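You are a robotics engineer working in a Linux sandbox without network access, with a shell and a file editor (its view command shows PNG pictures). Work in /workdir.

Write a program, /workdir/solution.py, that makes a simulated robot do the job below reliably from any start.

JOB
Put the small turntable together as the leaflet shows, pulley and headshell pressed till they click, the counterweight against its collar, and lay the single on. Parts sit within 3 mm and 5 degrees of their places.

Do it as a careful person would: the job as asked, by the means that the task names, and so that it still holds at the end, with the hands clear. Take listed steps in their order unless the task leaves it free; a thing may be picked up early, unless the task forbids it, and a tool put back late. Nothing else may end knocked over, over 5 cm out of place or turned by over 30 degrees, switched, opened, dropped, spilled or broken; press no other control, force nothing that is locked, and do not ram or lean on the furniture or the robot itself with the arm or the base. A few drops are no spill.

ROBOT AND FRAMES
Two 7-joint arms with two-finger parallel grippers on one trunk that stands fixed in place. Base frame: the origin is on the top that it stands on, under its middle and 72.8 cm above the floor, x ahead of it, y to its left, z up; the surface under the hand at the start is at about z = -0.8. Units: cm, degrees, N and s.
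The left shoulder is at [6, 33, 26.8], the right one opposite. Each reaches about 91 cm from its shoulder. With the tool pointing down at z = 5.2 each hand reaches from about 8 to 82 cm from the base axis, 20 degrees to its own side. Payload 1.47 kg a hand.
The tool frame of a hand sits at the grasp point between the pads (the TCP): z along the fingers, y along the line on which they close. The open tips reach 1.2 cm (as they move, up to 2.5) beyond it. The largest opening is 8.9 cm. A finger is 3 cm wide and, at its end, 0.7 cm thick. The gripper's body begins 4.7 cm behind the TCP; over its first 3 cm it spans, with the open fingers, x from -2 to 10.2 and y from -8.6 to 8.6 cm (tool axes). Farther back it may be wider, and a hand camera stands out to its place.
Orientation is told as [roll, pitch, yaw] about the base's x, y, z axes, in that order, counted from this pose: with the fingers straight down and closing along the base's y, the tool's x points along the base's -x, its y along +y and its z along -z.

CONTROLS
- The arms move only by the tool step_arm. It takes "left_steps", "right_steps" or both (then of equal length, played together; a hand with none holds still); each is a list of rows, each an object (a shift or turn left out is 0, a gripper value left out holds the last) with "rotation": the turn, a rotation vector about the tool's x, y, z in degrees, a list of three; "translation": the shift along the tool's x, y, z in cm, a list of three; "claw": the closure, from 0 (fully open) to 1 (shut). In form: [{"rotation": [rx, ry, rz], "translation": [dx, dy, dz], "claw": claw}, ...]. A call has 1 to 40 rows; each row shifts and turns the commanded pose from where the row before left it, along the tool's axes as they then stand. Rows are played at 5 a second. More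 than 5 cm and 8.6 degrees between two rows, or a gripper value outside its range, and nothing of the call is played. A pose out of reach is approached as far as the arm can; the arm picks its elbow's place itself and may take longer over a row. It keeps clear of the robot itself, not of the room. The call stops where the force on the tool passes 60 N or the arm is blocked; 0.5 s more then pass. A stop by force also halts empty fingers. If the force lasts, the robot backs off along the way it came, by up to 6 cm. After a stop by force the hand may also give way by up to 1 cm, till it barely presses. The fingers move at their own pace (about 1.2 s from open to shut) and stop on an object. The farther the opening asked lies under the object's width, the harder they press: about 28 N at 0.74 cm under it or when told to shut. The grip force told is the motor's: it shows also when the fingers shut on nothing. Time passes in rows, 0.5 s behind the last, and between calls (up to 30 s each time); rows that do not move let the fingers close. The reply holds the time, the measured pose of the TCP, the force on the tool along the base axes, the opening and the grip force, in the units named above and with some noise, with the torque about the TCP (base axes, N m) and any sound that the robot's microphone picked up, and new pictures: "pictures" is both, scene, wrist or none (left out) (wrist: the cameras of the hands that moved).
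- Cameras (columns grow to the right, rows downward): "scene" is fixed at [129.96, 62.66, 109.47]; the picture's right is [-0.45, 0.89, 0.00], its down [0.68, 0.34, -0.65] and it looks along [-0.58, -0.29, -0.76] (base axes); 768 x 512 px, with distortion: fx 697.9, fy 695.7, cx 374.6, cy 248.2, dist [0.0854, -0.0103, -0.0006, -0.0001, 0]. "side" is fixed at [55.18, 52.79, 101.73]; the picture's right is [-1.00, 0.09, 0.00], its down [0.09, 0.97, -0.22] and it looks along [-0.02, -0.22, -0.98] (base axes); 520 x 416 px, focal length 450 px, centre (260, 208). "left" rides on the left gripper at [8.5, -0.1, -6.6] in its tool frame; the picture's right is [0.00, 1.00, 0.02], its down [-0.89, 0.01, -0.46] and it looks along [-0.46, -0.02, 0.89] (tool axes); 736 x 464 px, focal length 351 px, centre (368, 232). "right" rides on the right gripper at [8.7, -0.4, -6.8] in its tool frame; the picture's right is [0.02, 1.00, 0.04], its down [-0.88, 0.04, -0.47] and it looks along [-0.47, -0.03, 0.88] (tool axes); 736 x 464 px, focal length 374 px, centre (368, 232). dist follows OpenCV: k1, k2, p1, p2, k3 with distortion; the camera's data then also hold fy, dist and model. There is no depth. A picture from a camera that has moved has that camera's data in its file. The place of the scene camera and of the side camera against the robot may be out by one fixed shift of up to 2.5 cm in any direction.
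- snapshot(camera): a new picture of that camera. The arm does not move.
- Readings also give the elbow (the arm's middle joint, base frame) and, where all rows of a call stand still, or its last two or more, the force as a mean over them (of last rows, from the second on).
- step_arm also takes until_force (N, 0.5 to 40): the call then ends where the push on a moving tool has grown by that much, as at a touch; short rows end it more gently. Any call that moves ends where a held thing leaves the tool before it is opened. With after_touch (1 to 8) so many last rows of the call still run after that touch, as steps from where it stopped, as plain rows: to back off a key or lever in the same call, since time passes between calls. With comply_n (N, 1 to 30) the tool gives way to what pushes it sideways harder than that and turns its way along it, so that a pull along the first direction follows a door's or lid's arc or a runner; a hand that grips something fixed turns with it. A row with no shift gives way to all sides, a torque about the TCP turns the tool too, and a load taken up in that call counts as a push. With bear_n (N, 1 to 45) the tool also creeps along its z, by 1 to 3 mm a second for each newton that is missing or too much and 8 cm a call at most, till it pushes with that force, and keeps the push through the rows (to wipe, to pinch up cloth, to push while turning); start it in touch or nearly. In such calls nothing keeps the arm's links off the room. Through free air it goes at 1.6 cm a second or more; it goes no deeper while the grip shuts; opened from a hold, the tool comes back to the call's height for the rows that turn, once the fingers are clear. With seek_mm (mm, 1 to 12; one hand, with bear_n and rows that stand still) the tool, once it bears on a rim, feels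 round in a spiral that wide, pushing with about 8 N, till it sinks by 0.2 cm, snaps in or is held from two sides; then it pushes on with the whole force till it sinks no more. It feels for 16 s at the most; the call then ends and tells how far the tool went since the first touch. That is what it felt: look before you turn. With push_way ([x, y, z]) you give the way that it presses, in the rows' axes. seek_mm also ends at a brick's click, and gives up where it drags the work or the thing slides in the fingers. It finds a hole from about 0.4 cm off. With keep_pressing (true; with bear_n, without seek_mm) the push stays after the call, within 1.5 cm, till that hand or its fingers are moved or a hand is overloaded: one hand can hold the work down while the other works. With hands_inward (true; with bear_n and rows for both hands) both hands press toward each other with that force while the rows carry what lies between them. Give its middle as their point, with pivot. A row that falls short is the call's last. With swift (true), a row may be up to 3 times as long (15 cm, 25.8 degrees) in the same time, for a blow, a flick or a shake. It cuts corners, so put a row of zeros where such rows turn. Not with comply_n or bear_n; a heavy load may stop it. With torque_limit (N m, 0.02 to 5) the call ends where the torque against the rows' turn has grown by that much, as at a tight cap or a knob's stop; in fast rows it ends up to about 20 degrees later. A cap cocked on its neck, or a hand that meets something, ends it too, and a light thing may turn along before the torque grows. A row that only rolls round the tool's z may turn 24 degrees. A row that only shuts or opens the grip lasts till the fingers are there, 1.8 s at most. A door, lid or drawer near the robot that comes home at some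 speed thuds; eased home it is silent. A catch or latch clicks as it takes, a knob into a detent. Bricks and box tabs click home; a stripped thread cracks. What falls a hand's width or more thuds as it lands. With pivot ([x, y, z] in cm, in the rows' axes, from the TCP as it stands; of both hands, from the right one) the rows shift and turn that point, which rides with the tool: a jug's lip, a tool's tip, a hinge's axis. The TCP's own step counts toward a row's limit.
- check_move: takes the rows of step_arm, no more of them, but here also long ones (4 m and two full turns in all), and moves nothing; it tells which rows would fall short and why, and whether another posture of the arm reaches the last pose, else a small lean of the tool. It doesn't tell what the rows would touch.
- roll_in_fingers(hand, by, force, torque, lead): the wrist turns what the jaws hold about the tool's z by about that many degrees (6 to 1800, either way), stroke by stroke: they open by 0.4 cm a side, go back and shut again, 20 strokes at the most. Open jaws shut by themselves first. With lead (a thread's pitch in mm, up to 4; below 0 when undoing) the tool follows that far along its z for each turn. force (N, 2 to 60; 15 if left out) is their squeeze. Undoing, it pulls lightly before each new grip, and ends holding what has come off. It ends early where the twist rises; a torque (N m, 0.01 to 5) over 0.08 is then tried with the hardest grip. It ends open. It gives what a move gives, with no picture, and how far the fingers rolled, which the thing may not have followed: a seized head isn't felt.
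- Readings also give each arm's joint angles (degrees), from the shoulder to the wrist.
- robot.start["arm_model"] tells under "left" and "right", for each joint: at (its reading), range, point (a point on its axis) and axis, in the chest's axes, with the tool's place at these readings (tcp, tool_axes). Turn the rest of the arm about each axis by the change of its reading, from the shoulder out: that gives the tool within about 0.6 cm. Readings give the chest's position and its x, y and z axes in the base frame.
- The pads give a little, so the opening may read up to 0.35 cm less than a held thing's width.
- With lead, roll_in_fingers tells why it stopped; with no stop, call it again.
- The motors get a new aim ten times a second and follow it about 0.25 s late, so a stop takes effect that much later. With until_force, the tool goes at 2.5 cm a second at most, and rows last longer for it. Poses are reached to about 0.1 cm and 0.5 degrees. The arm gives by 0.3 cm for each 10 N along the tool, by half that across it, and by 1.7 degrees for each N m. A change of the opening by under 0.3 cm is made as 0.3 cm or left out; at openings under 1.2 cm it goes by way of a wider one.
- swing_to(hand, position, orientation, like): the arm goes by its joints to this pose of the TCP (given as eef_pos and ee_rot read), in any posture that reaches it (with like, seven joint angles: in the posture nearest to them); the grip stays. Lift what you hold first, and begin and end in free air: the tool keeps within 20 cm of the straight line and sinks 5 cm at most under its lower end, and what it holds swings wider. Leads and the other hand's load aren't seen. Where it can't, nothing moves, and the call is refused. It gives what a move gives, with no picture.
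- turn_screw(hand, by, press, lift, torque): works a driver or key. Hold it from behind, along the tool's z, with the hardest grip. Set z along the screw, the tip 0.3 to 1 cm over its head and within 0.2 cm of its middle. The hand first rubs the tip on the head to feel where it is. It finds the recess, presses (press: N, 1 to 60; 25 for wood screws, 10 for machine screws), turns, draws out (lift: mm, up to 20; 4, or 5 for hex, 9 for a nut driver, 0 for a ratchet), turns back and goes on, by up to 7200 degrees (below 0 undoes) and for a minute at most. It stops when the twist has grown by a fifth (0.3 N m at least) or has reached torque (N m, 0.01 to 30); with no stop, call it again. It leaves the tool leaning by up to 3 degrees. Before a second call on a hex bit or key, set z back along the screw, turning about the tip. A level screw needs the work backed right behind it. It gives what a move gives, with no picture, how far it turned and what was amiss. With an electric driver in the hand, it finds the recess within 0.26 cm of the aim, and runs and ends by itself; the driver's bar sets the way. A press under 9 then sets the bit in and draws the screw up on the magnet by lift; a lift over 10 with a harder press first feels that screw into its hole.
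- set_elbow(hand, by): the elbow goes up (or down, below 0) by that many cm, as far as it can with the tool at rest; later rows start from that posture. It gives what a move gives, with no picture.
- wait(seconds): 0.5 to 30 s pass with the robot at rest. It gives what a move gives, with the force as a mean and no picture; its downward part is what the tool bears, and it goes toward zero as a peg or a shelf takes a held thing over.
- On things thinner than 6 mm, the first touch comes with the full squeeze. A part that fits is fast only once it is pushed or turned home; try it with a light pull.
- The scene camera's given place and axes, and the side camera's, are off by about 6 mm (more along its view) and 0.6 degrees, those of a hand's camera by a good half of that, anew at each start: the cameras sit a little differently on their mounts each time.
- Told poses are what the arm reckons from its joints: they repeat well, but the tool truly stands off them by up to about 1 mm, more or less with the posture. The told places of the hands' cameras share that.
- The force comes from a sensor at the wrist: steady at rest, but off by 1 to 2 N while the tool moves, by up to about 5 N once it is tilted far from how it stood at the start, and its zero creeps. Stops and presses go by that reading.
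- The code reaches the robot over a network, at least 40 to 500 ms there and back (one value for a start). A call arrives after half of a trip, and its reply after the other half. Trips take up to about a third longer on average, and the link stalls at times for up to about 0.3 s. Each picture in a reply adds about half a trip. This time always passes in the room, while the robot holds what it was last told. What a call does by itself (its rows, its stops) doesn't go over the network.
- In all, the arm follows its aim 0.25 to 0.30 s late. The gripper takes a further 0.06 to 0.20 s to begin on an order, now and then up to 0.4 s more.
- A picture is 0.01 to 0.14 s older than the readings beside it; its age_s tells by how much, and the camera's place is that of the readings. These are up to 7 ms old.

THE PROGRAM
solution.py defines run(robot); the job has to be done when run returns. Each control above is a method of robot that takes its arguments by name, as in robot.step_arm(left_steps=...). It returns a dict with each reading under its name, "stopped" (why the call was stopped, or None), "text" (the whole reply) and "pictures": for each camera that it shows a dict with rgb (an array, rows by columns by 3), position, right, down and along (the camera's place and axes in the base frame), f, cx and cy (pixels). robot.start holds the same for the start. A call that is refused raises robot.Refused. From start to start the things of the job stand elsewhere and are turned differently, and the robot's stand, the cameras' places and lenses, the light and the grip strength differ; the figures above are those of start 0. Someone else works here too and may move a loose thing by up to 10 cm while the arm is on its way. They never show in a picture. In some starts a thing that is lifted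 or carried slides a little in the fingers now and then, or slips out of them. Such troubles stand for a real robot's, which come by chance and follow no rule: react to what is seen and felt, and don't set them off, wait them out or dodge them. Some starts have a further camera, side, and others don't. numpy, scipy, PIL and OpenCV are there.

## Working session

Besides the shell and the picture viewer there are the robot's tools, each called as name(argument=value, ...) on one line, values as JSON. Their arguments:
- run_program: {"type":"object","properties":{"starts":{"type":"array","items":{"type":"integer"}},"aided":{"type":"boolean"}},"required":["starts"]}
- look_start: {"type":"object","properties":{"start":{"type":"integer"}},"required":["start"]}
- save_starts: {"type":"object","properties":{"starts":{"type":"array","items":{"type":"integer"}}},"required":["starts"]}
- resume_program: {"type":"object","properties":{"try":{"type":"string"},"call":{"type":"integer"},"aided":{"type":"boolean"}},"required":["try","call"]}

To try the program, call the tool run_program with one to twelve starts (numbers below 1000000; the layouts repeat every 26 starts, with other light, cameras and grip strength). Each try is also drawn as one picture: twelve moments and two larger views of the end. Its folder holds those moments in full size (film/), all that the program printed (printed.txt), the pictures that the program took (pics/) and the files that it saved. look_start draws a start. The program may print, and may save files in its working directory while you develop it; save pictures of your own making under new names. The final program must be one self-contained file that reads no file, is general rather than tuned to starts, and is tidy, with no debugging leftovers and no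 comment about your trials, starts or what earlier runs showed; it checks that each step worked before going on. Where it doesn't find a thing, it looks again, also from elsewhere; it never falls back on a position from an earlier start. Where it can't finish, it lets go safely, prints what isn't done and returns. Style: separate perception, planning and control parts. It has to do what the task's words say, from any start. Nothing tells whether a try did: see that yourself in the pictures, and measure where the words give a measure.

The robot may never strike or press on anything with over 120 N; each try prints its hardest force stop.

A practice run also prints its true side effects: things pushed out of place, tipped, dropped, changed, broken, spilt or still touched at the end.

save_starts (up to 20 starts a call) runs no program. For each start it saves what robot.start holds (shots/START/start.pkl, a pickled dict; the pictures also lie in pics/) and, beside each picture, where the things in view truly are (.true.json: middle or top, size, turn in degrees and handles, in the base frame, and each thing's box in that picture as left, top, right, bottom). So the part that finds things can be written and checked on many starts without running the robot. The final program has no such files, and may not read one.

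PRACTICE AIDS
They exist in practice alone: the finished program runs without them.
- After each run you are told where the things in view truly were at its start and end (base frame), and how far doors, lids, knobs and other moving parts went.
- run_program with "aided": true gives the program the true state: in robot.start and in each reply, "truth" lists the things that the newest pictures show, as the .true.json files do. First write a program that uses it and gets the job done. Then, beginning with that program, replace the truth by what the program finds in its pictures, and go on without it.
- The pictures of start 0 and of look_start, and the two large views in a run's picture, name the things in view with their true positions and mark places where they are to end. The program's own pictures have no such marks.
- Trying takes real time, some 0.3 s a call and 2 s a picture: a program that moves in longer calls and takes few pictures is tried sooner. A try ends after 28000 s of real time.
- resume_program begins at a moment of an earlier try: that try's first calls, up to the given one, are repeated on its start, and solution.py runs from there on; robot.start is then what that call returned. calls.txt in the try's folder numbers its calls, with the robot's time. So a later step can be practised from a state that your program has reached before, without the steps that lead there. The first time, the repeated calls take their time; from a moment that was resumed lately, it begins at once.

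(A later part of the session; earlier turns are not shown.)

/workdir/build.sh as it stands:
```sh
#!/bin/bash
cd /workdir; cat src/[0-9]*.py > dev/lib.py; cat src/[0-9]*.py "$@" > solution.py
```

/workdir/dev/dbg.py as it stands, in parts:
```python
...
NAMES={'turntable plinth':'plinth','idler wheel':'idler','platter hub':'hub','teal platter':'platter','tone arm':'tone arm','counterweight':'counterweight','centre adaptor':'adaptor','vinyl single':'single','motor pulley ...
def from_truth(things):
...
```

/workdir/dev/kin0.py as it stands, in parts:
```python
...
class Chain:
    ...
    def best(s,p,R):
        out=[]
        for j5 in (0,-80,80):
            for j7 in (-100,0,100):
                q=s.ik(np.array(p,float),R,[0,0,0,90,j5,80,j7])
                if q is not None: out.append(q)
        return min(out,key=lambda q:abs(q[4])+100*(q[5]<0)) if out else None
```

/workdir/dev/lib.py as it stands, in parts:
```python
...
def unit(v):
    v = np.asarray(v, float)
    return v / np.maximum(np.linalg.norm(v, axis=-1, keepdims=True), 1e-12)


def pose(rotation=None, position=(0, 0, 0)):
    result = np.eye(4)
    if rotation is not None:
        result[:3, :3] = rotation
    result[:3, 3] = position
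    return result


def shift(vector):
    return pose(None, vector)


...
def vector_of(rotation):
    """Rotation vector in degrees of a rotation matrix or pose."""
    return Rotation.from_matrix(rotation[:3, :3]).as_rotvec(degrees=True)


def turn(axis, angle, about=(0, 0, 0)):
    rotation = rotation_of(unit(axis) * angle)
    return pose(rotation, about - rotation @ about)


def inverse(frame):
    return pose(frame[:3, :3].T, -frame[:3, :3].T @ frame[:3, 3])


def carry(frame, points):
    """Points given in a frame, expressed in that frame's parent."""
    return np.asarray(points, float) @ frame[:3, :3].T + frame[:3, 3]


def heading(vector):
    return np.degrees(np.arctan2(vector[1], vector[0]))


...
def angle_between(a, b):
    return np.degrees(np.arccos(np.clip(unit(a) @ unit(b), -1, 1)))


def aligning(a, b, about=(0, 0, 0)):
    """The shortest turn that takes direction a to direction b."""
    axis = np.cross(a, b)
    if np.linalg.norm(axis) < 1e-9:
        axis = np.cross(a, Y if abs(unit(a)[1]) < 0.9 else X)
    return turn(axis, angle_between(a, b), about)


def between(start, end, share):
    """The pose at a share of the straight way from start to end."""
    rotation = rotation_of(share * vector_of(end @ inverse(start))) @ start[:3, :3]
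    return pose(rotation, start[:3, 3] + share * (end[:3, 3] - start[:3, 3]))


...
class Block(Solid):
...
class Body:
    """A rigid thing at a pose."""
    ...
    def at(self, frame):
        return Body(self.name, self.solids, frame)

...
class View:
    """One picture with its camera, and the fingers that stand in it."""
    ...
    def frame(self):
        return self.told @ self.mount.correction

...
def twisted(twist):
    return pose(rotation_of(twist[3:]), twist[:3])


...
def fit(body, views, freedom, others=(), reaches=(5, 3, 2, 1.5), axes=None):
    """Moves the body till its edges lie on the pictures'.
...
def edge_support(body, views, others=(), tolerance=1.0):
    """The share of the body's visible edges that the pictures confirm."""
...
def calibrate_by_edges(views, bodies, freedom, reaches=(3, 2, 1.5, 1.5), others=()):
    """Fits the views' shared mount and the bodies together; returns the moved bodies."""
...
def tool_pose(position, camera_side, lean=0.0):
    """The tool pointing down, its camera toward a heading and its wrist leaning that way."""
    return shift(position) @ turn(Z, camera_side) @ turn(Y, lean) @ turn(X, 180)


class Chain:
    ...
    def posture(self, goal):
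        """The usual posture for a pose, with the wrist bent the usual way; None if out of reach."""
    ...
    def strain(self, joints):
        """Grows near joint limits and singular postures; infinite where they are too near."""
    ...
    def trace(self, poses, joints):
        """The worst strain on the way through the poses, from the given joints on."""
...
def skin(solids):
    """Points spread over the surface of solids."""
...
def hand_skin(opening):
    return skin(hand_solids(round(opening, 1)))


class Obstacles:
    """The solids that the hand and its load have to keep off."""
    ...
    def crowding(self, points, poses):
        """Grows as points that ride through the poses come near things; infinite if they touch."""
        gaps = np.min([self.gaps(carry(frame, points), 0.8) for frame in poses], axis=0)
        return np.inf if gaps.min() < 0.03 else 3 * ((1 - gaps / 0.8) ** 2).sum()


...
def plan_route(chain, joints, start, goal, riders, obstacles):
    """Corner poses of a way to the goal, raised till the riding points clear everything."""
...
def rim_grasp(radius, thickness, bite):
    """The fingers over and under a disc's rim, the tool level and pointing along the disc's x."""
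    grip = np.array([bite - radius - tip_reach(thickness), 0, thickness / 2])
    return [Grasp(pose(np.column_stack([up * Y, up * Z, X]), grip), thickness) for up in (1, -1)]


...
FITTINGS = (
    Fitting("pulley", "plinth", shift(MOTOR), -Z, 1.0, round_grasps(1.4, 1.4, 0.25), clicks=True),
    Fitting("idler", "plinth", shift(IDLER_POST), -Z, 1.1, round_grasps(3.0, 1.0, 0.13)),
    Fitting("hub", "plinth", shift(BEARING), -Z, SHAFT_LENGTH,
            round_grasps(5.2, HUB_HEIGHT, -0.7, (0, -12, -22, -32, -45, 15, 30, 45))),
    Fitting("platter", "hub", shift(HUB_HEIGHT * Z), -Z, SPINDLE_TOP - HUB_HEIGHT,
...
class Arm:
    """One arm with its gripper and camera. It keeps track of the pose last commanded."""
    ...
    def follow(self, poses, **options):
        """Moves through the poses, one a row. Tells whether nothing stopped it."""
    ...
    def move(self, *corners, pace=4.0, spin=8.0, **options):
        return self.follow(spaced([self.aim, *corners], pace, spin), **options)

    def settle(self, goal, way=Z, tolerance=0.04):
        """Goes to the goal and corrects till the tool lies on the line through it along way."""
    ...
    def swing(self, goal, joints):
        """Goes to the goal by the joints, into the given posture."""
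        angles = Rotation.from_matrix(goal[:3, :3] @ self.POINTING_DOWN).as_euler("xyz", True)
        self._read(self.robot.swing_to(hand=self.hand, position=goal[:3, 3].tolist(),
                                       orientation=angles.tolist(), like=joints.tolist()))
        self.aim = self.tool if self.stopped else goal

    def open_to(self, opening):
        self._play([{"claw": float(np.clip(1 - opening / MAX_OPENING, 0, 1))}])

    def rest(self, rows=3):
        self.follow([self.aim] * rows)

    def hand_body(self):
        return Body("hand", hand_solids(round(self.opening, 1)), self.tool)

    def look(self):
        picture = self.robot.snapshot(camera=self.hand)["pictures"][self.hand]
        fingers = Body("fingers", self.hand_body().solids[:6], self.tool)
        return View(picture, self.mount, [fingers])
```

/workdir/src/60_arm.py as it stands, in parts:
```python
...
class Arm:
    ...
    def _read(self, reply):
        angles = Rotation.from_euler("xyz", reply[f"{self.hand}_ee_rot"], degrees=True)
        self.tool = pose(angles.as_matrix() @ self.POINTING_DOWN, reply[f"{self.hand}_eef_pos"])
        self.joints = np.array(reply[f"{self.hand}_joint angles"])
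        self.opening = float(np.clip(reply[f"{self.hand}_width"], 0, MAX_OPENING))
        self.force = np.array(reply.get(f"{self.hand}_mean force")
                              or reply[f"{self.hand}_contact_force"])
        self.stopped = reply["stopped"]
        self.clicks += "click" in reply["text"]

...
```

```bash
cd /workdir && grep -n "headshell" -A60 runs/005_start1/printed.txt | sed -n 1,48p | cut -c1-230; sed -i 's/self.clicks += "click" in reply\["text"\]/self.clicks += "heard: snap" in reply["text"]/' src/60_arm.py
```

```text
238:===== headshell
239-pick cost 3.4360581644501647 0 0 0.023232460021972656
240-  #160 195.2 l step_ 1  p[46.7,3.89,16.36] r[-9.3,-0.8,-80.2] F[0.0,-0.1,0.0] M[0.01,-0.03,0.01] w3.95 g0.1 q[22,14,11,109,5,63,131] 
241-  #161 198.0 l step_ 10  p[34.59,23.12,9.99] r[0.1,0.2,-65.6] F[0.1,0.0,0.2] M[-0.03,-0.02,0.01] w3.95 g0.0 q[14,-20,6,160,3,40,131] 
242-  #163 199.5 l step_ 4  p[32.08,28.7,6.08] r[0.1,0.1,-65.6] F[0.1,0.2,0.3] M[-0.04,-0.01,0.02] w3.95 g0.0 q[9,-21,1,170,0,31,124] 
243-  #164 200.7 l step_ 1  p[32.07,28.69,6.08] r[0.1,0.1,-65.7] F[0.0,0.1,0.2] M[-0.02,-0.03,0.02] w2.76 g0.1 q[9,-21,1,170,0,31,124] 
244-seen [31.56 29.82  1.44] [-0.01  0.01  1.  ] 0.7755753625495517
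245:TRUTH headshell [33.1, 28.2, 1.4] 24.0 90
246-  #166 202.4 l step_ 5  p[32.0,28.74,2.96] r[0.4,-0.5,-66.1] F[0.0,0.6,0.1] M[-0.11,-0.02,0.01] w2.76 g0.1 q[9,-13,1,171,1,21,122] 
247-  #167 203.8 l step_ 1  p[31.99,28.75,2.95] r[0.3,-1.0,-66.1] F[0.1,0.4,0.3] M[-0.08,0.01,0.02] w1.57 g28.1 q[9,-13,0,171,2,21,121] 
248-  #168 205.0 l step_ 3  p[32.0,28.75,2.95] r[0.3,-1.0,-66.1] F[0.1,0.1,0.5] M[-0.03,-0.01,0.02] w1.57 g28.3 q[9,-13,0,171,2,21,121] 
249-held [1.18 0.02 1.49]
250-  #169 207.0 l step_ 7  p[31.99,28.78,6.98] r[0.3,-1.0,-66.1] F[0.1,0.1,0.0] M[-0.03,0.0,0.01] w1.57 g27.8 q[8,-24,0,170,2,33,122] 
251-place cost 0.08461039133370368 0
252-  #170 213.3 l step_ 27  p[43.31,21.24,17.88] r[0.0,-0.3,100.3] F[0.5,0.3,0.0] M[-0.07,0.05,0.02] w1.57 g27.6 q[44,-13,-26,138,-7,54,-56] 
253-  #172 214.8 l step_ 4  p[43.64,19.52,10.84] r[0.0,-0.3,100.3] F[0.2,0.4,0.3] M[-0.08,0.0,0.02] w1.57 g27.6 q[46,-2,-26,141,-2,41,-58] 
254-support 0.6582326638492831
255-held [1.12 0.01 1.5 ] [ 0.01 -0.   -1.  ]
256-inhand world [43.39 20.97  9.56]
257:TRUTH headshell [42.8, 20.3, 9.3] -170.0 91
258-carrier [45.87  5.83  7.14] 99.37747755075834
259-  #174 215.8 l step_ 1  p[43.72,19.14,11.01] r[0.0,0.2,99.9] F[0.2,0.5,0.1] M[-0.09,0.0,0.02] w1.57 g28.0 q[46,-2,-26,141,-1,41,-59] 
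260-  #175 216.6 l step_ 1  p[43.71,19.15,11.01] r[0.0,0.2,99.9] F[0.0,0.6,0.3] M[-0.1,-0.02,0.02] w1.57 g27.8 q[46,-2,-26,141,-1,41,-59] 
261-  #176 217.4 l step_ 1  p[43.65,19.0,10.98] r[0.0,0.2,100.3] F[0.0,0.0,0.2] M[-0.01,-0.02,0.02] w1.57 g27.8 q[46,-2,-25,141,-1,41,-58] 
262-  #177 218.2 l step_ 1  p[43.71,19.07,11.1] r[0.0,0.2,99.9] F[-0.3,0.7,-0.5] M[-0.13,-0.07,0.01] w1.57 g28.2 q[46,-3,-26,141,-1,41,-59] 
263-  #178 219.0 l step_ 1  p[43.71,19.13,10.97] r[-0.1,0.3,99.9] F[0.0,0.1,0.1] M[-0.03,-0.03,0.01] w1.57 g28.4 q[46,-2,-26,141,-1,41,-59] 
264-  #179 220.2 l step_ 3  p[43.71,19.13,10.97] r[-0.1,0.3,99.9] F[0.3,0.1,0.4] M[-0.03,0.01,0.01] w1.57 g27.6 q[46,-2,-26,141,-1,41,-59] 
265-  #180 223.9 l step_ 17 {'until_force': 5} p[43.85,18.14,10.92] r[0.0,0.4,100.0] F[0.3,-0.3,-1.1] M[0.15,0.05,0.03] w1.57 g28.1 q[46,-2,-25,140,0,41,-58] heard: snap | stopped in row 16 (left hand): the force on the tool chang
266-  #181 225.1 l step_ 3  p[43.87,18.11,10.97] r[0.0,0.4,99.9] F[0.2,0.4,-1.0] M[0.04,0.02,0.01] w1.57 g27.8 q[46,-2,-25,140,0,41,-58] 
267-left to go 0.1190342208158039
268-  #182 225.9 l step_ 1  p[43.87,18.11,10.97] r[0.0,0.4,99.9] F[-0.1,0.5,-1.0] M[0.02,-0.02,0.01] w1.57 g27.2 q[46,-2,-25,140,0,41,-58] 
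269-left to go 0.1190342208158039
270-  #183 226.7 l step_ 1  p[43.89,18.11,10.99] r[0.0,0.3,99.9] F[-0.6,3.0,-0.6] M[0.09,0.0,-0.01] w1.57 g27.6 q[46,-1,-25,140,0,41,-58] 
271-left to go 0.11561069567218055
272-  #184 227.5 l step_ 1  p[43.89,18.1,11.01] r[0.1,0.2,100.0] F[-1.0,4.2,-0.5] M[0.17,0.0,-0.03] w1.57 g27.7 q[46,-1,-25,140,-1,42,-58] 
273-left to go 0.10576618846256307
274-  #185 228.3 l step_ 1  p[43.88,18.07,10.94] r[0.1,0.1,100.0] F[-1.3,6.7,0.4] M[0.1,0.06,-0.06] w1.57 g27.3 q[46,-1,-25,140,0,41,-58] 
275-left to go 0.07790084195918043
276-  #186 229.1 l step_ 1  p[43.88,18.07,10.94] r[0.1,0.1,100.0] F[-1.5,6.7,0.1] M[0.09,0.03,-0.05] w1.57 g28.0 q[46,-1,-25,140,0,41,-58] 
277-left to go 0.07790084195918043
278-  #187 229.9 l step_ 1  p[43.89,18.06,10.94] r[0.2,0.1,100.0] F[-1.9,8.6,0.8] M[0.09,0.03,-0.09] w1.57 g27.7 q[46,-1,-25,140,0,42,-58] 
279-left to go 0.06633367531616483
280-  #188 230.7 l step_ 1  p[43.9,18.04,10.95] r[0.2,0.1,100.0] F[-2.6,10.1,1.2] M[0.11,0.01,-0.1] w1.57 g28.1 q[46,-1,-25,140,0,42,-58] 
281-left to go 0.0449183691763372
282-  #189 231.5 l step_ 1  p[43.94,18.0,10.94] r[0.2,0.1,100.0] F[-2.7,10.1,1.3] M[0.12,0.01,-0.11] w1.57 g28.1 q[46,-1,-25,140,0,42,-58] 
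283-left to go -0.0013539296829140016
284-  #190 232.3 l step_ 1  p[43.94,17.9,10.93] r[0.2,0.0,100.1] F[-3.3,10.1,1.2] M[0.06,0.05,-0.14] w1.57 g27.9 q[46,-1,-25,139,0,42,-58] 
285-left to go -0.09987527981019477
```

```bash
cd /workdir && cat > dev/e4.py <<'EOF'
import copy
def joined(name,bodies):
    S=[]
    for b in bodies:
        for s in b.solids:
            t=copy.copy(s);t.frame=inverse(bodies[0].frame)@b.frame@s.frame;t.unframe=inverse(t.frame);S.append(t)
    return Body(name,tuple(S),bodies[0].frame)
def main(robot):
    B=from_truth(robot.start['truth'])
    L=Arm(robot,'left');R=Arm(robot,'right')
    L.mount.correction=twisted(np.array([-.28,.39,.21,.14,-.15,-.11]))
    cam=inverse(L.tool)@View(robot.start['pictures']['left'],L.mount).frame
    rcam=inverse(R.tool)@View(robot.start['pictures']['right'],R.mount).frame
    R.move(shift(14*Z)@R.tool)
    eye=carry(B['board'].frame,[-14,-28,42]);al=unit(carry(B['plinth'].frame,[0,0,6])-eye);best=[]
    for roll in range(0,360,15):
        g=shift(eye)@aligning(Z,al)@turn(Z,roll)@turn(X,-8)@inverse(rcam);q=R.chain.posture(g)
        if q is not None: best.append((R.chain.strain(q)+np.abs(q-R.joints).sum()/200,roll,g,q))
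    best.sort(key=lambda b:b[0]);print([(round(b[0],2),b[1],b[3].round()) for b in best[:6]])
    R.swing(best[0][2],best[0][3]);R.look()
    g=tool_pose([45,35,30],0);L.swing(g,L.chain.posture(g))
    room=Body('room',(Block((-70,-70,-5),(60,40,-.9),'wood'),Block((-40,-10,0),(30,0,30),'white',frame=shift((0,-17.5,-.9))@turn(X,24))),B['board'].frame)
    def oth(*n): return [b for k,b in B.items() if k not in n]
    def travel(goal,held=None):
        riders=hand_skin(L.opening)
        if held: riders=np.r_[riders,carry(held.frame,skin(held.solids))]
        t=time.time();r=plan_route(L.chain,L.joints,L.aim,goal,riders,Obstacles([room,*oth(held.name if held else '')]))
        if r is None: print('NO ROUTE');L.move(shift(12*Z)@L.aim);g=shift(12*Z)@goal;L.swing(g,L.chain.posture(g));L.move(goal)
        else: L.move(*r[1:])
    def steep(tool,target,height):
        d=cam[:3,:3]@[0,-np.sin(np.radians(19)),np.cos(np.radians(19))];d=tool[:3,:3]@d
        e=(tool@cam)[:3,3]+height*Z;s=(target[2]-e[2])/d[2]
        return shift(height*Z+target-(e+s*d))@tool
    def cost(tool,op,obs,back):
        q=L.chain.posture(tool)
        if q is None: return np.inf
        return L.chain.trace([tool,shift(5*Z)@tool],q)+obs.crowding(hand_skin(op),[shift(back*d)@tool for d in (0,1,2.5)])+(q[6]/200)**2+(angle_between(tool[:3,2],-Z)/60)**2
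    def cost2(P,op,obs):
        q=L.chain.posture(P[1])
        if q is None: return np.inf
        return L.chain.trace(P,q)+obs.crowding(hand_skin(op),P)+(q[6]/200)**2
    def tr(n):
        t=[v for k,v in robot.truth.items() if NAMES.get(k)==n][0];print('TRUTH',n,t['centre'],t['yaw'],t['tilt'])
    done=['plinth']
    for f in FITTINGS:
        n=f.name
        if n not in('hub','platter','adaptor','single'): continue
        print('=====',n)
        obs=Obstacles([room,*oth(n)]);t=time.time()
        if f.by_rim:
            Rr,th,b,w={'platter':(7.5,1,2,3),'single':(8.75,.18,1.1,1.8)}[n];opts=[]
            for g in rim_grasp(Rr,th,b):
                for h in range(-180,180,5):
                    D=shift(B[n].position)@turn(Z,h)
                    E=D@turn(Y,35,np.array([-Rr,0,0]))@shift(((w-th)/2-.2)*Z)@g.tool;G=D@turn(Y,15,3*X)@g.tool
                    P=[E@shift(-4*Z),E,between(E,G,.5),G];opts.append((cost2(P,w,obs),h,g,P))
            c,h,g,P=min(opts,key=lambda o:o[0]);print('pick',c,h)
            L.open_to(w);travel(P[0]);L.look();L.move(P[1],pace=.5,until_force=6);L.look();tr(n)
            L.move(P[2],pace=.4,spin=2);L.look();tr(n);L.move(P[3],pace=.4,spin=2);L.look();tr(n);L.open_to(0);L.rest();L.look();tr(n)
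            held=B[n].at(inverse(g.tool));print('expect',held.at(L.tool@held.frame).middle)
            L.move(shift(4*Z)@L.aim,pace=1);L.rest();R.look();tr(n);print('expect',held.at(L.tool@held.frame).middle)
            def goal(d): return B[f.carrier].frame@f.seat@turn(Z,s)@shift(-d*f.way)@inverse(held.frame)
            opts=[]
            for s in range(0,360,5): opts.append((cost2([goal(4),goal(0),goal(0)@shift(-3*Z)],th+1.1,obs),s))
            c,s=min(opts);print('place',c,s)
            travel(goal(f.travel+1.2),held);L.rest();v1=L.look();v2=R.look();v2.fingers.append(L.hand_body());tr(n)
            h=held.at(L.tool@held.frame);print('expect',h.middle)
            A=joined('a',[B[k] for k in done])
            calibrate_by_edges([v2],[A],np.zeros(6),(8,5,3,2,1.5),[h,*oth(n,*done)]);print('right mount',R.mount.correction[:3,3],vector_of(R.mount.correction),edge_support(A,[v2],[h]))
            for vs in ([v1],[v2],[v1,v2]):
                k=fit(h,vs,(.5,.5,.2,2,2,0),oth(n),(8,5,3,2,1.5));print('fit',k.middle,k.up,edge_support(k,vs,oth(n)))
            held=k.at(inverse(L.tool)@k.frame);way=-Z
            L.settle(goal(f.travel+.3),way);L.rest()
            L.move(goal(-.2),pace=.1,until_force=3);L.rest();print('left to go',(goal(0)[:3,3]-L.tool[:3,3])@way);L.look();R.look();tr(n)
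            L.open_to(th+1.1);L.move(L.aim@shift(-4*Z),pace=1);R.look();tr(n)
            B[n]=B[n].at(B[f.carrier].frame@f.seat);print('seat',B[n].middle);done.append(n)
            L.move(shift(5*Z)@L.aim)
            continue
        c,i=min((g.cost+cost(B[n].frame@g.tool,g.width+1.2,obs,Z),i) for i,g in enumerate(f.grasps))
        g=f.grasps[i];print('pick cost',c,i,time.time()-t)
        L.open_to(max(g.width+1.2,4))
        travel(steep(B[n].frame@g.tool,B[n].middle,7));v1=L.look()
        travel(shift(3*Z)@B[n].frame@g.tool);L.open_to(g.width+1.2);v2=L.look()
        fr=(1,1,.3,2,2,0)
        B[n]=fit(B[n],[v1,v2],fr,oth(n));print('seen',B[n].position,B[n].up,edge_support(B[n],[v1,v2],oth(n)));tr(n)
        L.settle(B[n].frame@g.tool);L.open_to(0);L.rest()
        held=B[n].at(inverse(L.tool)@B[n].frame);print('held',held.position)
        L.move(shift(4*Z)@L.aim,pace=1)
        c,s=min((cost(B[f.carrier].frame@f.seat@turn(Z,s)@g.tool,g.width+1,obs,Z),s) for s in range(0,360,10));print('place cost',c,s)
        def goal(d): return B[f.carrier].frame@f.seat@turn(Z,s)@shift(-d*f.way)@inverse(held.frame)
        way=-Z;tgt=(B[f.carrier].frame@f.seat)[:3,3]
        travel(steep(goal(0),tgt,7),held);v1=L.look();v1.fingers.append(held.at(L.tool@held.frame))
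        travel(goal(f.travel+1),held);v2=L.look()
        h=held.at(L.tool@held.frame);h=fit(h,[v2],(.3,.1,.05,.5,3,0),oth(n),axes=pose(L.tool[:3,:3],h.middle));print('support',edge_support(h,[v2],oth(n)))
        held=h.at(inverse(L.tool)@h.frame);print('held',held.position,held.up);v2.fingers.append(h);print('inhand world',h.middle);tr(n)
        A=joined('a',[B[k] for k in done]);A2=fit(A,[v1,v2],(1,1,.3,.3,.3,3),oth(n,*done));print('carrier',A2.position,heading(A2.frame[:3,0]))
        for k in done: B[k]=B[k].at(A2.frame@inverse(A.frame)@B[k].frame)
        L.settle(goal(f.travel+.3),way);L.rest()
        L.move(goal(-.3),pace=.1,until_force=5);L.rest()
        left=(goal(0)[:3,3]-L.tool[:3,3])@way;print('left to go',left)
        if left>.3:
            L.follow([L.aim]*5,bear_n=10,seek_mm=3,push_way=(way@L.aim[:3,:3]).tolist());L.aim=L.tool;print('left to go',(goal(0)[:3,3]-L.tool[:3,3])@way);L.rest()
        L.open_to(g.width+1);L.move(shift(5*Z)@L.aim,pace=1.5);v=L.look();tr(n)
        B[n]=B[n].at(B[f.carrier].frame@f.seat);print('seat',B[n].middle,edge_support(B[n],[v],oth(n)));done.append(n)
EOF
./build.sh dev/dbg.py dev/e4.py
```

```text
(no output)
```

run_program(starts=[1], aided=true)

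```text
start 1: the program crashed; ended at 0 s after 0 calls; force stops 0; side effects: none; picture: runs/006_start1/film.png
truly, at the start (base frame, cm): turntable plinth middle [54.4, 13.3, 5.2], turned -170.0 degrees; idler wheel middle [26.5, 29.2, 0.8], turned 129.0 degrees; platter hub middle [78.4, 32.4, 2.9], turned 0.0 degrees; teal platter middle [30.1, 14.4, 3.0], turned 53.0 degrees; tone arm middle [18.1, 19.2, 4.4], turned 180.0 degrees; counterweight middle [43.5, 29.3, 1.5], turned 180.0 degrees; centre adaptor middle [56.2, 29.6, 1.0], turned 62.0 degrees; vinyl single middle [80.1, 14.1, 2.9], turned 169.0 degrees; motor pulley middle [47.6, 31.4, 1.0], turned -2.0 degrees; headshell middle [33.1, 28.2, 1.4], turned 24.0 degrees; leaflet middle [50.4, -13.3, 12.7], turned 171.0 degrees; red work board middle [54.3, 18.0, 2.7], turned 180.0 degrees
truly, at the end (base frame, cm): turntable plinth middle [54.4, 13.3, 5.2], turned -170.0 degrees; idler wheel middle [26.5, 29.2, 0.8], turned 129.0 degrees; platter hub middle [78.4, 32.4, 2.9], turned 0.0 degrees; teal platter middle [30.1, 14.4, 3.0], turned 53.0 degrees; tone arm middle [18.1, 19.2, 4.4], turned 180.0 degrees; counterweight middle [43.5, 29.3, 1.5], turned 180.0 degrees; centre adaptor middle [56.2, 29.6, 1.0], turned 62.0 degrees; vinyl single middle [80.1, 14.1, 2.9], turned 169.0 degrees; motor pulley middle [47.6, 31.4, 1.0], turned -2.0 degrees; headshell middle [33.1, 28.2, 1.4], turned 24.0 degrees; leaflet middle [50.4, -13.3, 12.7], turned 171.0 degrees; red work board middle [54.3, 18.0, 2.7], turned 180.0 degrees
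Traceback (most recent call last):
KeyError: 'run'
```

```bash
cd /workdir && grep -n "^def run\|^def main" solution.py; wc -l solution.py runs/006_start1/solution.py; grep -n "^def run\|^def main" runs/006_start1/solution.py; ls -la --time-style=full-iso solution.py runs/006_start1/
```

```text
1007:def main(robot):
  1103 solution.py
  1103 runs/006_start1/solution.py
  2206 total
1007:def main(robot):
-rw-r--r-- 1 agent agent 51406 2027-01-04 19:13:16.767590495 +0000 solution.py

runs/006_start1/:
total 1084
drwxr-xr-x 4 agent agent    4096 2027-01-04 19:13:59.280929046 +0000 .
drwxr-xr-x 7 agent agent    4096 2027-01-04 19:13:53.364929311 +0000 ..
drwxr-xr-x 2 agent agent    4096 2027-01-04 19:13:59.268929046 +0000 film
-rw-r--r-- 1 agent agent 1036015 1970-01-01 00:00:00.000000000 +0000 film.png
drwxr-xr-x 2 agent agent    4096 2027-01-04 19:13:53.691709103 +0000 pics
-rw-r--r-- 1 agent agent     315 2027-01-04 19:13:54.324929268 +0000 printed.txt
-rw-r--r-- 1 agent agent   51406 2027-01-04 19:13:53.372230554 +0000 solution.py
```

```bash
cd /workdir && sed -n 955,1008p solution.py | cut -c1-150; wc dev/dbg.py; ls -la --time-style=full-iso dev
```

```text
        self.follow([self.aim] * rows)

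    def hand_body(self):
        return Body("hand", hand_solids(round(self.opening, 1)), self.tool)

    def look(self):
        picture = self.robot.snapshot(camera=self.hand)["pictures"][self.hand]
        fingers = Body("fingers", self.hand_body().solids[:6], self.tool)
        return View(picture, self.mount, [fingers])


# ---- dev helpers
import pickle, time
np.set_printoptions(precision=2,suppress=True,linewidth=200)
NAMES={'turntable plinth':'plinth','idler wheel':'idler','platter hub':'hub','teal platter':'platter','tone arm':'tone arm','counterweight':'counterwe
def from_truth(things):
    B={}
    for t in things:
        n=NAMES.get(t['name'])
        if not n: continue
        c=np.array(t['centre']);y=t['yaw']
        B[n]=model(n,shift(c)@{'plinth':turn(Z,y)@shift(-4.9*Z),'idler':shift(-.5*Z),'hub':shift(-1.1*Z),'platter':shift(-.5*Z),'tone arm':turn(Z,y-90
          'adaptor':shift(-.7*Z),'single':shift(-.09*Z),'pulley':shift(-.7*Z),'headshell':turn(Z,y-90)@shift((-2.1,-.7,.17)),'board':turn(Z,y+180)@shi
    return B
class Spy:
    def __init__(s,r): s._r=r;s.start=r.start;s.Refused=r.Refused;s.n=0;s.truth={t['name']:t for t in r.start.get('truth',[])};s.last=None
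    def __getattr__(s,k):
        f=getattr(s._r,k)
        def g(**kw):
            s.n+=1;o=f(**kw);s.last=o
            for t in o.get('truth') or []: s.truth[t['name']]=t
            if 'left_eef_pos' in o:
                h='right' if 'right_steps' in kw or kw.get('hand')=='right' else 'left'
                ex=[l for l in o['text'].split('\n') if not l.startswith(('left_','right_','chest','clock','right joints allow','left joints allow','t
                opts={a:b for a,b in kw.items() if a not in('left_steps','right_steps','hand','position','orientation','like')}
                print(f"  #{s.n} {o['clock']} {h[0]} {k[:5]} {len(kw.get(h+'_steps',[]))} {opts or ''} p{o[h+'_eef_pos']} r{o[h+'_ee_rot']} F{o[h+'_co
            return o
        return g
VIEWLOG=[]
_vi=View.__init__
def _vinit(s,picture,mount,fingers=()):
    _vi(s,picture,mount,fingers);s.index=len(VIEWLOG);VIEWLOG.append((picture,s))
View.__init__=_vinit
def dump_views(extra=None):
    pickle.dump(([(p,v.mount.correction,[(f.name,f.frame,round(2*abs(f.solids[0].frame[1,3])-.65,1),len(f.solids)) for f in v.fingers]) for p,v in VIE
import copy
def joined(name,bodies):
    S=[]
    for b in bodies:
        for s in b.solids:
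            t=copy.copy(s);t.frame=inverse(bodies[0].frame)@b.frame@s.frame;t.unframe=inverse(t.frame);S.append(t)
    return Body(name,tuple(S),bodies[0].frame)
def main(robot):
    B=from_truth(robot.start['truth'])
  34  139 2385 dev/dbg.py
total 31140
drwxr-xr-x 2 agent agent     4096 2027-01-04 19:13:16.751642191 +0000 .
drwxr-xr-x 8 agent agent     4096 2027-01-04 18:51:42.013815850 +0000 ..
-rw-r--r-- 1 agent agent     1643 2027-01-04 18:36:41.194402445 +0000 base0.py
-rw-r--r-- 1 agent agent     1175 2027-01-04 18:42:45.759322226 +0000 base1.py
-rw-r--r-- 1 agent agent     2385 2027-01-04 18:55:36.082488934 +0000 dbg.py
-rw-r--r-- 1 agent agent     1053 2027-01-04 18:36:41.196333563 +0000 e1.py
-rw-r--r-- 1 agent agent     2441 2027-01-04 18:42:45.762341336 +0000 e2.py
-rw-r--r-- 1 agent agent     4392 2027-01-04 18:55:36.085315343 +0000 e3.py
-rw-r--r-- 1 agent agent     7244 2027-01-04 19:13:16.752930956 +0000 e4.py
-rw-r--r-- 1 agent agent 31778721 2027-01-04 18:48:30.460997703 +0000 geo1.pkl
-rw-r--r-- 1 agent agent     2152 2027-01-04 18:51:55.402165600 +0000 geo1b.pkl
-rw-r--r-- 1 agent agent     1601 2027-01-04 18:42:14.197014601 +0000 kin0.py
-rw-r--r-- 1 agent agent    41777 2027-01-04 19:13:16.760930955 +0000 lib.py
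-rw-r--r-- 1 agent agent     1532 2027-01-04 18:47:43.965791813 +0000 rect.py
-rw-r--r-- 1 agent agent     2818 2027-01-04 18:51:42.032989100 +0000 viz.py
```

```bash
cd /workdir && head -4 dev/e3.py >> dev/e4.py && ./build.sh dev/dbg.py dev/e4.py && tail -5 solution.py
```

```text
        B[n]=B[n].at(B[f.carrier].frame@f.seat);print('seat',B[n].middle,edge_support(B[n],[v],oth(n)));done.append(n)
def run(robot):
    robot=Spy(robot)
    try: main(robot)
    finally: dump_views()
```

run_program(starts=[1], aided=true)

```text
start 1: the program ran to its end; ended at 164 s after 117 calls; force stops 0; side effects: none; picture: runs/007_start1/film.png
truly, at the start (base frame, cm): turntable plinth middle [54.4, 13.3, 5.2], turned -170.0 degrees; idler wheel middle [26.5, 29.2, 0.8], turned 129.0 degrees; platter hub middle [78.4, 32.4, 2.9], turned 0.0 degrees; teal platter middle [30.1, 14.4, 3.0], turned 53.0 degrees; tone arm middle [18.1, 19.2, 4.4], turned 180.0 degrees; counterweight middle [43.5, 29.3, 1.5], turned 180.0 degrees; centre adaptor middle [56.2, 29.6, 1.0], turned 62.0 degrees; vinyl single middle [80.1, 14.1, 2.9], turned 169.0 degrees; motor pulley middle [47.6, 31.4, 1.0], turned -2.0 degrees; headshell middle [33.1, 28.2, 1.4], turned 24.0 degrees; leaflet middle [50.4, -13.3, 12.7], turned 171.0 degrees; red work board middle [54.3, 18.0, 2.7], turned 180.0 degrees
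truly, at the end (base frame, cm): turntable plinth middle [54.4, 13.3, 5.2], turned -170.0 degrees; idler wheel middle [26.5, 29.2, 0.8], turned 129.0 degrees; platter hub middle [57.9, 13.9, 7.1], turned 22.0 degrees; teal platter middle [57.9, 13.8, 8.1], turned 113.0 degrees; tone arm middle [18.1, 19.2, 4.4], turned 180.0 degrees; counterweight middle [43.5, 29.3, 1.5], turned 180.0 degrees; centre adaptor middle [57.9, 13.8, 9.3], turned 42.0 degrees; vinyl single middle [58.0, 14.1, 9.9], turned 113.0 degrees; motor pulley middle [47.6, 31.4, 1.0], turned -2.0 degrees; headshell middle [33.1, 28.2, 1.4], turned 24.0 degrees; red work board middle [54.3, 18.0, 2.7], turned 180.0 degrees; leaflet middle [50.4, -13.3, 12.7], turned 171.0 degrees
5,47,-61] 
TRUTH single [80.5, 13.6, 3.3] 168.0 11
  #98 140.9 l step_ 1  p[73.94,21.4,6.28] r[75.3,-0.3,-140.2] F[0.5,1.0,0.4] M[0.01,0.07,-0.08] w0.17 g24.3 q[-19,50,20,98,105,47,-61] 
  #99 142.2 l step_ 3  p[73.93,21.4,6.27] r[75.2,-0.3,-140.2] F[0.3,1.1,0.4] M[0.02,0.07,-0.07] w0.17 g23.5 q[-19,50,20,98,105,47,-61] 
TRUTH single [80.5, 13.5, 3.5] 169.0 15
expect [80.16 13.9   3.69]
  #101 144.3 l step_ 7  p[73.94,21.44,10.33] r[75.2,-0.3,-140.2] F[0.6,1.1,-0.1] M[0.05,0.09,-0.13] w0.17 g23.8 q[-20,44,21,100,104,46,-57] 
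  #102 145.5 l step_ 3  p[73.94,21.44,10.3] r[75.2,-0.3,-140.2] F[0.1,0.6,0.1] M[0.09,0.1,-0.03] w0.17 g24.3 q[-20,44,21,100,104,46,-57] 
TRUTH single [80.5, 13.6, 7.4] 169.0 16
expect [80.17 13.94  7.72]
place 2.369311176623613 65
  #104 149.1 l step_ 10  p[60.39,23.51,11.48] r[90.0,0.5,164.6] F[0.8,-0.1,-0.8] M[-0.01,-0.06,-0.02] w0.17 g24.3 q[-26,64,17,73,55,103,-46] 
  #105 150.3 l step_ 3  p[60.38,23.52,11.44] r[90.0,0.4,164.7] F[0.2,0.3,-1.3] M[-0.07,-0.04,0.07] w0.17 g24.4 q[-26,64,17,73,55,103,-46] 
TRUTH single [57.5, 13.3, 11.0] 113.0 3
expect [57.72 13.79 11.44]
right mount [-0.2  -0.9  -0.45] [-0.55 -0.24 -0.24] 0.8015146281085396
fit [57.75 13.75 11.32] [-0.03  0.01  1.  ] 0.4961639271149876
fit [57.41 13.25 11.05] [-0.02 -0.03  1.  ] 0.884580876423801
fit [57.25 13.06 11.34] [-0.02 -0.01  1.  ] 0.7562390941799356
  #108 152.1 l step_ 3  p[60.82,24.27,10.43] r[91.0,-0.2,164.7] F[0.4,0.0,-0.7] M[-0.09,-0.04,0.05] w0.17 g24.0 q[-27,67,17,69,55,105,-44] 
  #109 153.3 l step_ 3  p[60.82,24.28,10.43] r[90.9,-0.2,164.7] F[0.1,0.1,-0.9] M[-0.09,-0.04,0.1] w0.17 g23.6 q[-27,67,17,69,55,105,-45] 
  #110 158.2 l step_ 22 {'until_force': 3} p[60.84,24.25,8.64] r[91.1,-0.2,164.6] F[-0.2,-0.2,0.1] M[-0.13,-0.01,0.02] w0.21 g23.7 q[-26,70,17,67,54,105,-45] 
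  #111 159.4 l step_ 3  p[60.84,24.25,8.64] r[91.0,-0.2,164.6] F[0.0,-0.1,-0.2] M[-0.12,-0.01,0.01] w0.21 g24.2 q[-26,70,17,67,54,104,-45] 
left to go -0.03935795038369427
TRUTH single [58.0, 14.1, 10.0] 113.0 9
  #114 161.2 l step_ 1  p[60.84,24.24,8.64] r[91.0,-0.2,164.6] F[0.3,0.0,-0.6] M[-0.06,-0.04,0.04] w1.29 g0.0 q[-26,70,17,67,54,104,-45] 
  #115 163.2 l step_ 7  p[61.92,28.04,8.55] r[91.0,-0.2,164.6] F[0.4,0.1,-0.9] M[-0.11,-0.03,0.04] w1.29 g0.1 q[-28,75,17,57,53,110,-42] 
TRUTH single [58.0, 14.1, 9.9] 113.0 10
seat [57.74 13.8   8.7 ]
  #117 164.5 l step_ 3  p[61.9,28.17,13.61] r[91.0,-0.2,164.6] F[0.6,0.0,-0.4] M[-0.06,-0.05,-0.01] w1.29 g0.0 q[-29,68,18,62,54,110,-40]
```

```bash
cd /workdir; grep -v "^  #" runs/007_start1/printed.txt | cut -c1-200; grep -E "^  #(1[5-9]|2[0-9]|3[0-9]|4[0-9]|5[0-9]|9[0-7]) " runs/007_start1/printed.txt | sed 's/ q\[[^]]*\]//' | cut -c1-260
```

```text
[(np.float64(1.03), 270, array([  10.,  -15.,    0.,  129.,   57.,   66., -140.])), (np.float64(1.05), 255, array([  11.,  -10.,    0.,  121.,   50.,   70., -148.])), (np.float64(1.12), 285, array([  
===== hub
pick cost 0.20000910078479164 1 1.8747143745422363
seen [78.36 32.29  1.76] [ 0. -0.  1.] 0.7926144508645464
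TRUTH hub [78.4, 32.4, 2.9] 0.0 0
held [-0.53 -0.01  1.73]
place cost 0.13166330055532122 190
support 0.7208052426374993
held [-0.6  -0.    1.74] [ 0.21 -0.01 -0.98]
inhand world [57.76 13.89  9.07]
TRUTH hub [57.9, 14.0, 9.5] 20.0 0
carrier [54.32 13.25  0.25] -170.18534148894145
left to go 0.09803373097697143
TRUTH hub [57.9, 13.9, 7.1] 20.0 0
seat [57.77 13.85  6.65] 0.5668590237070175
===== platter
pick 2.0626985673620206 -130
TRUTH platter [30.1, 14.4, 3.0] 53.0 0
TRUTH platter [30.1, 14.3, 3.2] 52.0 3
TRUTH platter [30.0, 14.3, 3.4] 53.0 9
TRUTH platter [29.9, 14.1, 3.7] 53.0 15
expect [29.96 14.24  3.69]
TRUTH platter [29.9, 14.1, 7.7] 53.0 15
expect [29.96 14.22  7.69]
place 0.9266122873536353 100
TRUTH platter [57.9, 13.8, 11.3] 113.0 0
expect [57.8  13.86 11.19]
right mount [-0.08 -0.5  -0.31] [-0.02 -0.47  0.11] 0.8011578283741178
fit [57.9  13.75 11.22] [-0.    0.01  1.  ] 0.806890357864182
fit [57.82 13.7  11.27] [-0.    0.01  1.  ] 0.9200351077706718
fit [57.88 13.75 11.2 ] [-0.  0.  1.] 0.8776191576239366
left to go 0.04066179202381903
TRUTH platter [57.8, 13.9, 8.1] 113.0 1
TRUTH platter [57.8, 13.9, 8.1] 113.0 0
seat [57.77 13.86  7.95]
===== adaptor
pick cost 1.990734734884626 0 0.8660554885864258
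seen [56.12 29.57  0.32] [0.02 0.   1.  ] 0.8018181542459788
TRUTH adaptor [56.2, 29.6, 1.0] 62.0 0
held [-0.03 -0.06  2.65]
place cost 1.1167051764411042 150
support 0.8019692053468932
held [ 0.07 -0.02  2.64] [-0.01  0.01 -1.  ]
inhand world [57.93 13.74 11.31]
TRUTH adaptor [58.0, 13.8, 11.3] 43.0 1
carrier [54.36 13.24  0.39] -170.22363315076993
left to go -0.007029451026818734
TRUTH adaptor [57.9, 13.8, 9.3] 42.0 0
seat [57.74 13.79  9.31] 0.4882610155522999
===== single
pick 0.04482871268999232 -50
TRUTH single [80.1, 14.1, 2.9] 169.0 0
TRUTH single [80.2, 14.0, 3.1] 168.0 5
TRUTH single [80.5, 13.6, 3.3] 168.0 11
TRUTH single [80.5, 13.5, 3.5] 169.0 15
expect [80.16 13.9   3.69]
TRUTH single [80.5, 13.6, 7.4] 169.0 16
expect [80.17 13.94  7.72]
place 2.369311176623613 65
TRUTH single [57.5, 13.3, 11.0] 113.0 3
expect [57.72 13.79 11.44]
right mount [-0.2  -0.9  -0.45] [-0.55 -0.24 -0.24] 0.8015146281085396
fit [57.75 13.75 11.32] [-0.03  0.01  1.  ] 0.4961639271149876
fit [57.41 13.25 11.05] [-0.02 -0.03  1.  ] 0.884580876423801
fit [57.25 13.06 11.34] [-0.02 -0.01  1.  ] 0.7562390941799356
left to go -0.03935795038369427
TRUTH single [58.0, 14.1, 10.0] 113.0 9
TRUTH single [58.0, 14.1, 9.9] 113.0 10
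seat [57.74 13.8   8.7 ]
  #15 26.3 l step_ 11  p[51.78,11.64,14.65] r[-0.2,11.8,-160.2] F[0.1,0.3,-0.9] M[-0.07,0.0,-0.02] w5.14 g26.9 
  #17 27.8 l step_ 4  p[57.97,13.95,10.1] r[-0.3,12.1,-160.2] F[-0.3,0.3,-1.0] M[-0.05,-0.06,0.0] w5.14 g27.0 
  #19 29.0 l step_ 2  p[57.97,13.95,9.49] r[-0.3,12.1,-160.2] F[-0.4,0.3,-0.9] M[-0.05,-0.07,-0.01] w5.14 g26.9 
  #20 29.8 l step_ 1  p[57.97,13.82,9.48] r[-0.8,12.2,-160.3] F[-0.1,0.3,-1.1] M[-0.04,-0.03,0.0] w5.14 g27.5 
  #21 30.6 l step_ 1  p[57.96,13.95,9.4] r[-0.8,12.1,-160.3] F[-0.5,0.2,-0.7] M[-0.04,-0.06,0.0] w5.14 g27.4 
  #22 31.4 l step_ 1  p[57.94,13.94,9.51] r[-0.3,12.1,-160.7] F[-0.2,0.2,-1.2] M[-0.03,-0.04,0.0] w5.14 g27.3 
  #23 32.2 l step_ 1  p[57.99,13.84,9.5] r[-0.4,11.6,-160.2] F[0.0,0.0,-0.8] M[-0.01,-0.02,-0.01] w5.14 g26.8 
  #24 33.4 l step_ 3  p[57.97,13.85,9.48] r[-0.4,11.6,-160.2] F[0.2,0.2,-0.5] M[-0.05,0.02,-0.01] w5.14 g27.1 
  #25 38.8 l step_ 24 {'until_force': 5} p[57.97,13.91,7.78] r[-0.4,11.6,-160.2] F[-0.3,0.4,0.9] M[-0.07,-0.01,-0.01] w5.14 g26.9 stopped in row 24 (left hand): the force on the tool changed by as much as was asked; the commanded pose now lies on the row's lin
  #26 40.0 l step_ 3  p[57.97,13.91,7.78] r[-0.4,11.6,-160.2] F[-0.1,0.5,0.6] M[-0.08,0.01,-0.01] w5.14 g27.3 
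  #27 41.2 l step_ 1  p[58.06,13.92,7.75] r[-0.4,11.6,-160.2] F[0.0,0.3,0.3] M[-0.06,0.0,-0.01] w6.16 g0.0 
  #28 43.0 l step_ 6  p[58.0,13.92,12.79] r[-0.4,11.6,-160.2] F[-0.5,0.3,0.1] M[-0.05,-0.08,-0.01] w6.16 g0.1 
  #30 46.0 l step_ 1  p[58.01,13.92,12.76] r[-0.4,11.6,-160.2] F[-0.3,0.4,0.1] M[-0.06,-0.04,-0.01] w2.97 g0.1 
  #31 51.3 l step_ 23  p[36.83,22.39,6.01] r[-54.9,0.0,-40.1] F[0.2,-0.3,-0.3] M[0.02,-0.01,0.0] w2.97 g0.0 
  #33 54.2 l step_ 11 {'until_force': 6} p[34.68,19.89,3.78] r[-54.8,0.0,-40.1] F[0.1,-0.2,0.0] M[0.04,-0.04,0.02] w2.97 g0.0 
  #35 56.5 l step_ 8  p[34.88,20.0,4.75] r[-64.7,0.2,-40.2] F[0.6,0.2,-1.0] M[-0.01,-0.01,0.0] w2.97 g0.2 
  #37 58.8 l step_ 8  p[34.94,20.14,5.78] r[-74.9,0.0,-40.2] F[-0.1,-0.4,-1.2] M[-0.02,-0.02,0.02] w2.97 g0.6 
  #39 60.2 l step_ 1  p[34.94,20.13,5.76] r[-74.9,0.0,-40.2] F[0.5,-0.5,-0.9] M[-0.08,0.03,-0.01] w1.01 g28.1 
  #40 61.5 l step_ 3  p[34.94,20.13,5.77] r[-74.9,0.0,-40.2] F[-0.1,-0.6,-0.6] M[-0.04,-0.01,0.03] w1.01 g28.3 
  #42 63.5 l step_ 7  p[34.94,20.12,9.79] r[-75.0,-0.1,-40.2] F[0.2,-0.2,-2.7] M[0.07,-0.12,0.02] w1.01 g27.8 
  #43 64.7 l step_ 3  p[34.94,20.11,9.76] r[-75.0,-0.1,-40.2] F[0.0,-0.1,-2.6] M[0.07,-0.14,0.05] w1.01 g27.8 
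  #45 68.8 l step_ 12  p[55.08,21.4,11.21] r[-89.9,0.3,20.0] F[0.1,1.1,-2.3] M[0.16,0.04,0.02] w1.01 g27.3 
  #46 70.0 l step_ 3  p[55.07,21.36,11.18] r[-90.1,-0.2,20.0] F[-0.1,0.8,-2.3] M[0.15,0.04,0.04] w1.01 g28.3 
  #49 71.4 l step_ 2  p[55.02,21.46,10.34] r[-89.8,-0.2,20.0] F[0.0,0.7,-2.3] M[0.16,0.04,0.04] w1.01 g28.4 
  #50 72.2 l step_ 1  p[55.0,21.45,10.35] r[-89.8,-0.1,20.0] F[-0.1,0.8,-2.2] M[0.16,0.05,0.05] w1.01 g28.4 
  #51 73.4 l step_ 3  p[55.0,21.45,10.35] r[-89.8,-0.1,20.0] F[0.1,1.0,-2.3] M[0.15,0.04,0.02] w1.01 g28.3 
  #52 79.5 l step_ 29 {'until_force': 3} p[55.06,21.51,8.04] r[-90.3,-0.2,19.9] F[0.1,0.6,-0.3] M[0.01,-0.02,0.04] w1.01 g27.9 stopped in row 28 (left hand): the force on the tool changed by as much as was asked; the commanded pose now lies on the row's line, 
  #53 80.7 l step_ 3  p[54.97,21.48,8.01] r[-89.7,-0.2,19.9] F[0.7,1.0,-1.2] M[0.08,-0.01,0.04] w1.01 g28.1 
  #56 81.8 l step_ 1  p[54.97,21.48,8.02] r[-89.7,-0.2,19.9] F[0.0,0.5,-0.2] M[0.0,-0.02,0.05] w2.06 g0.0 
  #57 83.8 l step_ 7  p[53.67,25.28,8.02] r[-89.7,-0.2,19.9] F[-0.1,0.5,-0.3] M[-0.02,-0.04,0.06] w2.06 g0.1 
  #59 85.1 l step_ 3  p[53.63,25.14,13.03] r[-89.7,-0.2,19.9] F[-0.3,0.7,-0.4] M[-0.04,-0.03,0.09] w2.06 g0.1 
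  #90 132.2 l step_ 15  p[71.97,23.76,6.41] r[55.2,-0.2,-140.2] F[0.0,0.9,0.5] M[-0.01,0.07,-0.02] w1.78 g0.1 
  #92 135.1 l step_ 11 {'until_force': 6} p[74.0,21.27,4.13] r[55.1,-0.3,-140.2] F[0.4,0.7,0.4] M[0.0,0.11,-0.05] w1.78 g0.1 
  #94 137.3 l step_ 8  p[73.96,21.41,5.21] r[65.2,-0.3,-140.1] F[-0.1,1.1,0.3] M[0.0,0.05,-0.03] w1.78 g0.4 
  #96 139.6 l step_ 8  p[73.92,21.41,6.27] r[75.2,-0.3,-140.2] F[0.5,0.8,0.4] M[0.04,0.09,-0.06] w1.78 g0.1 
```

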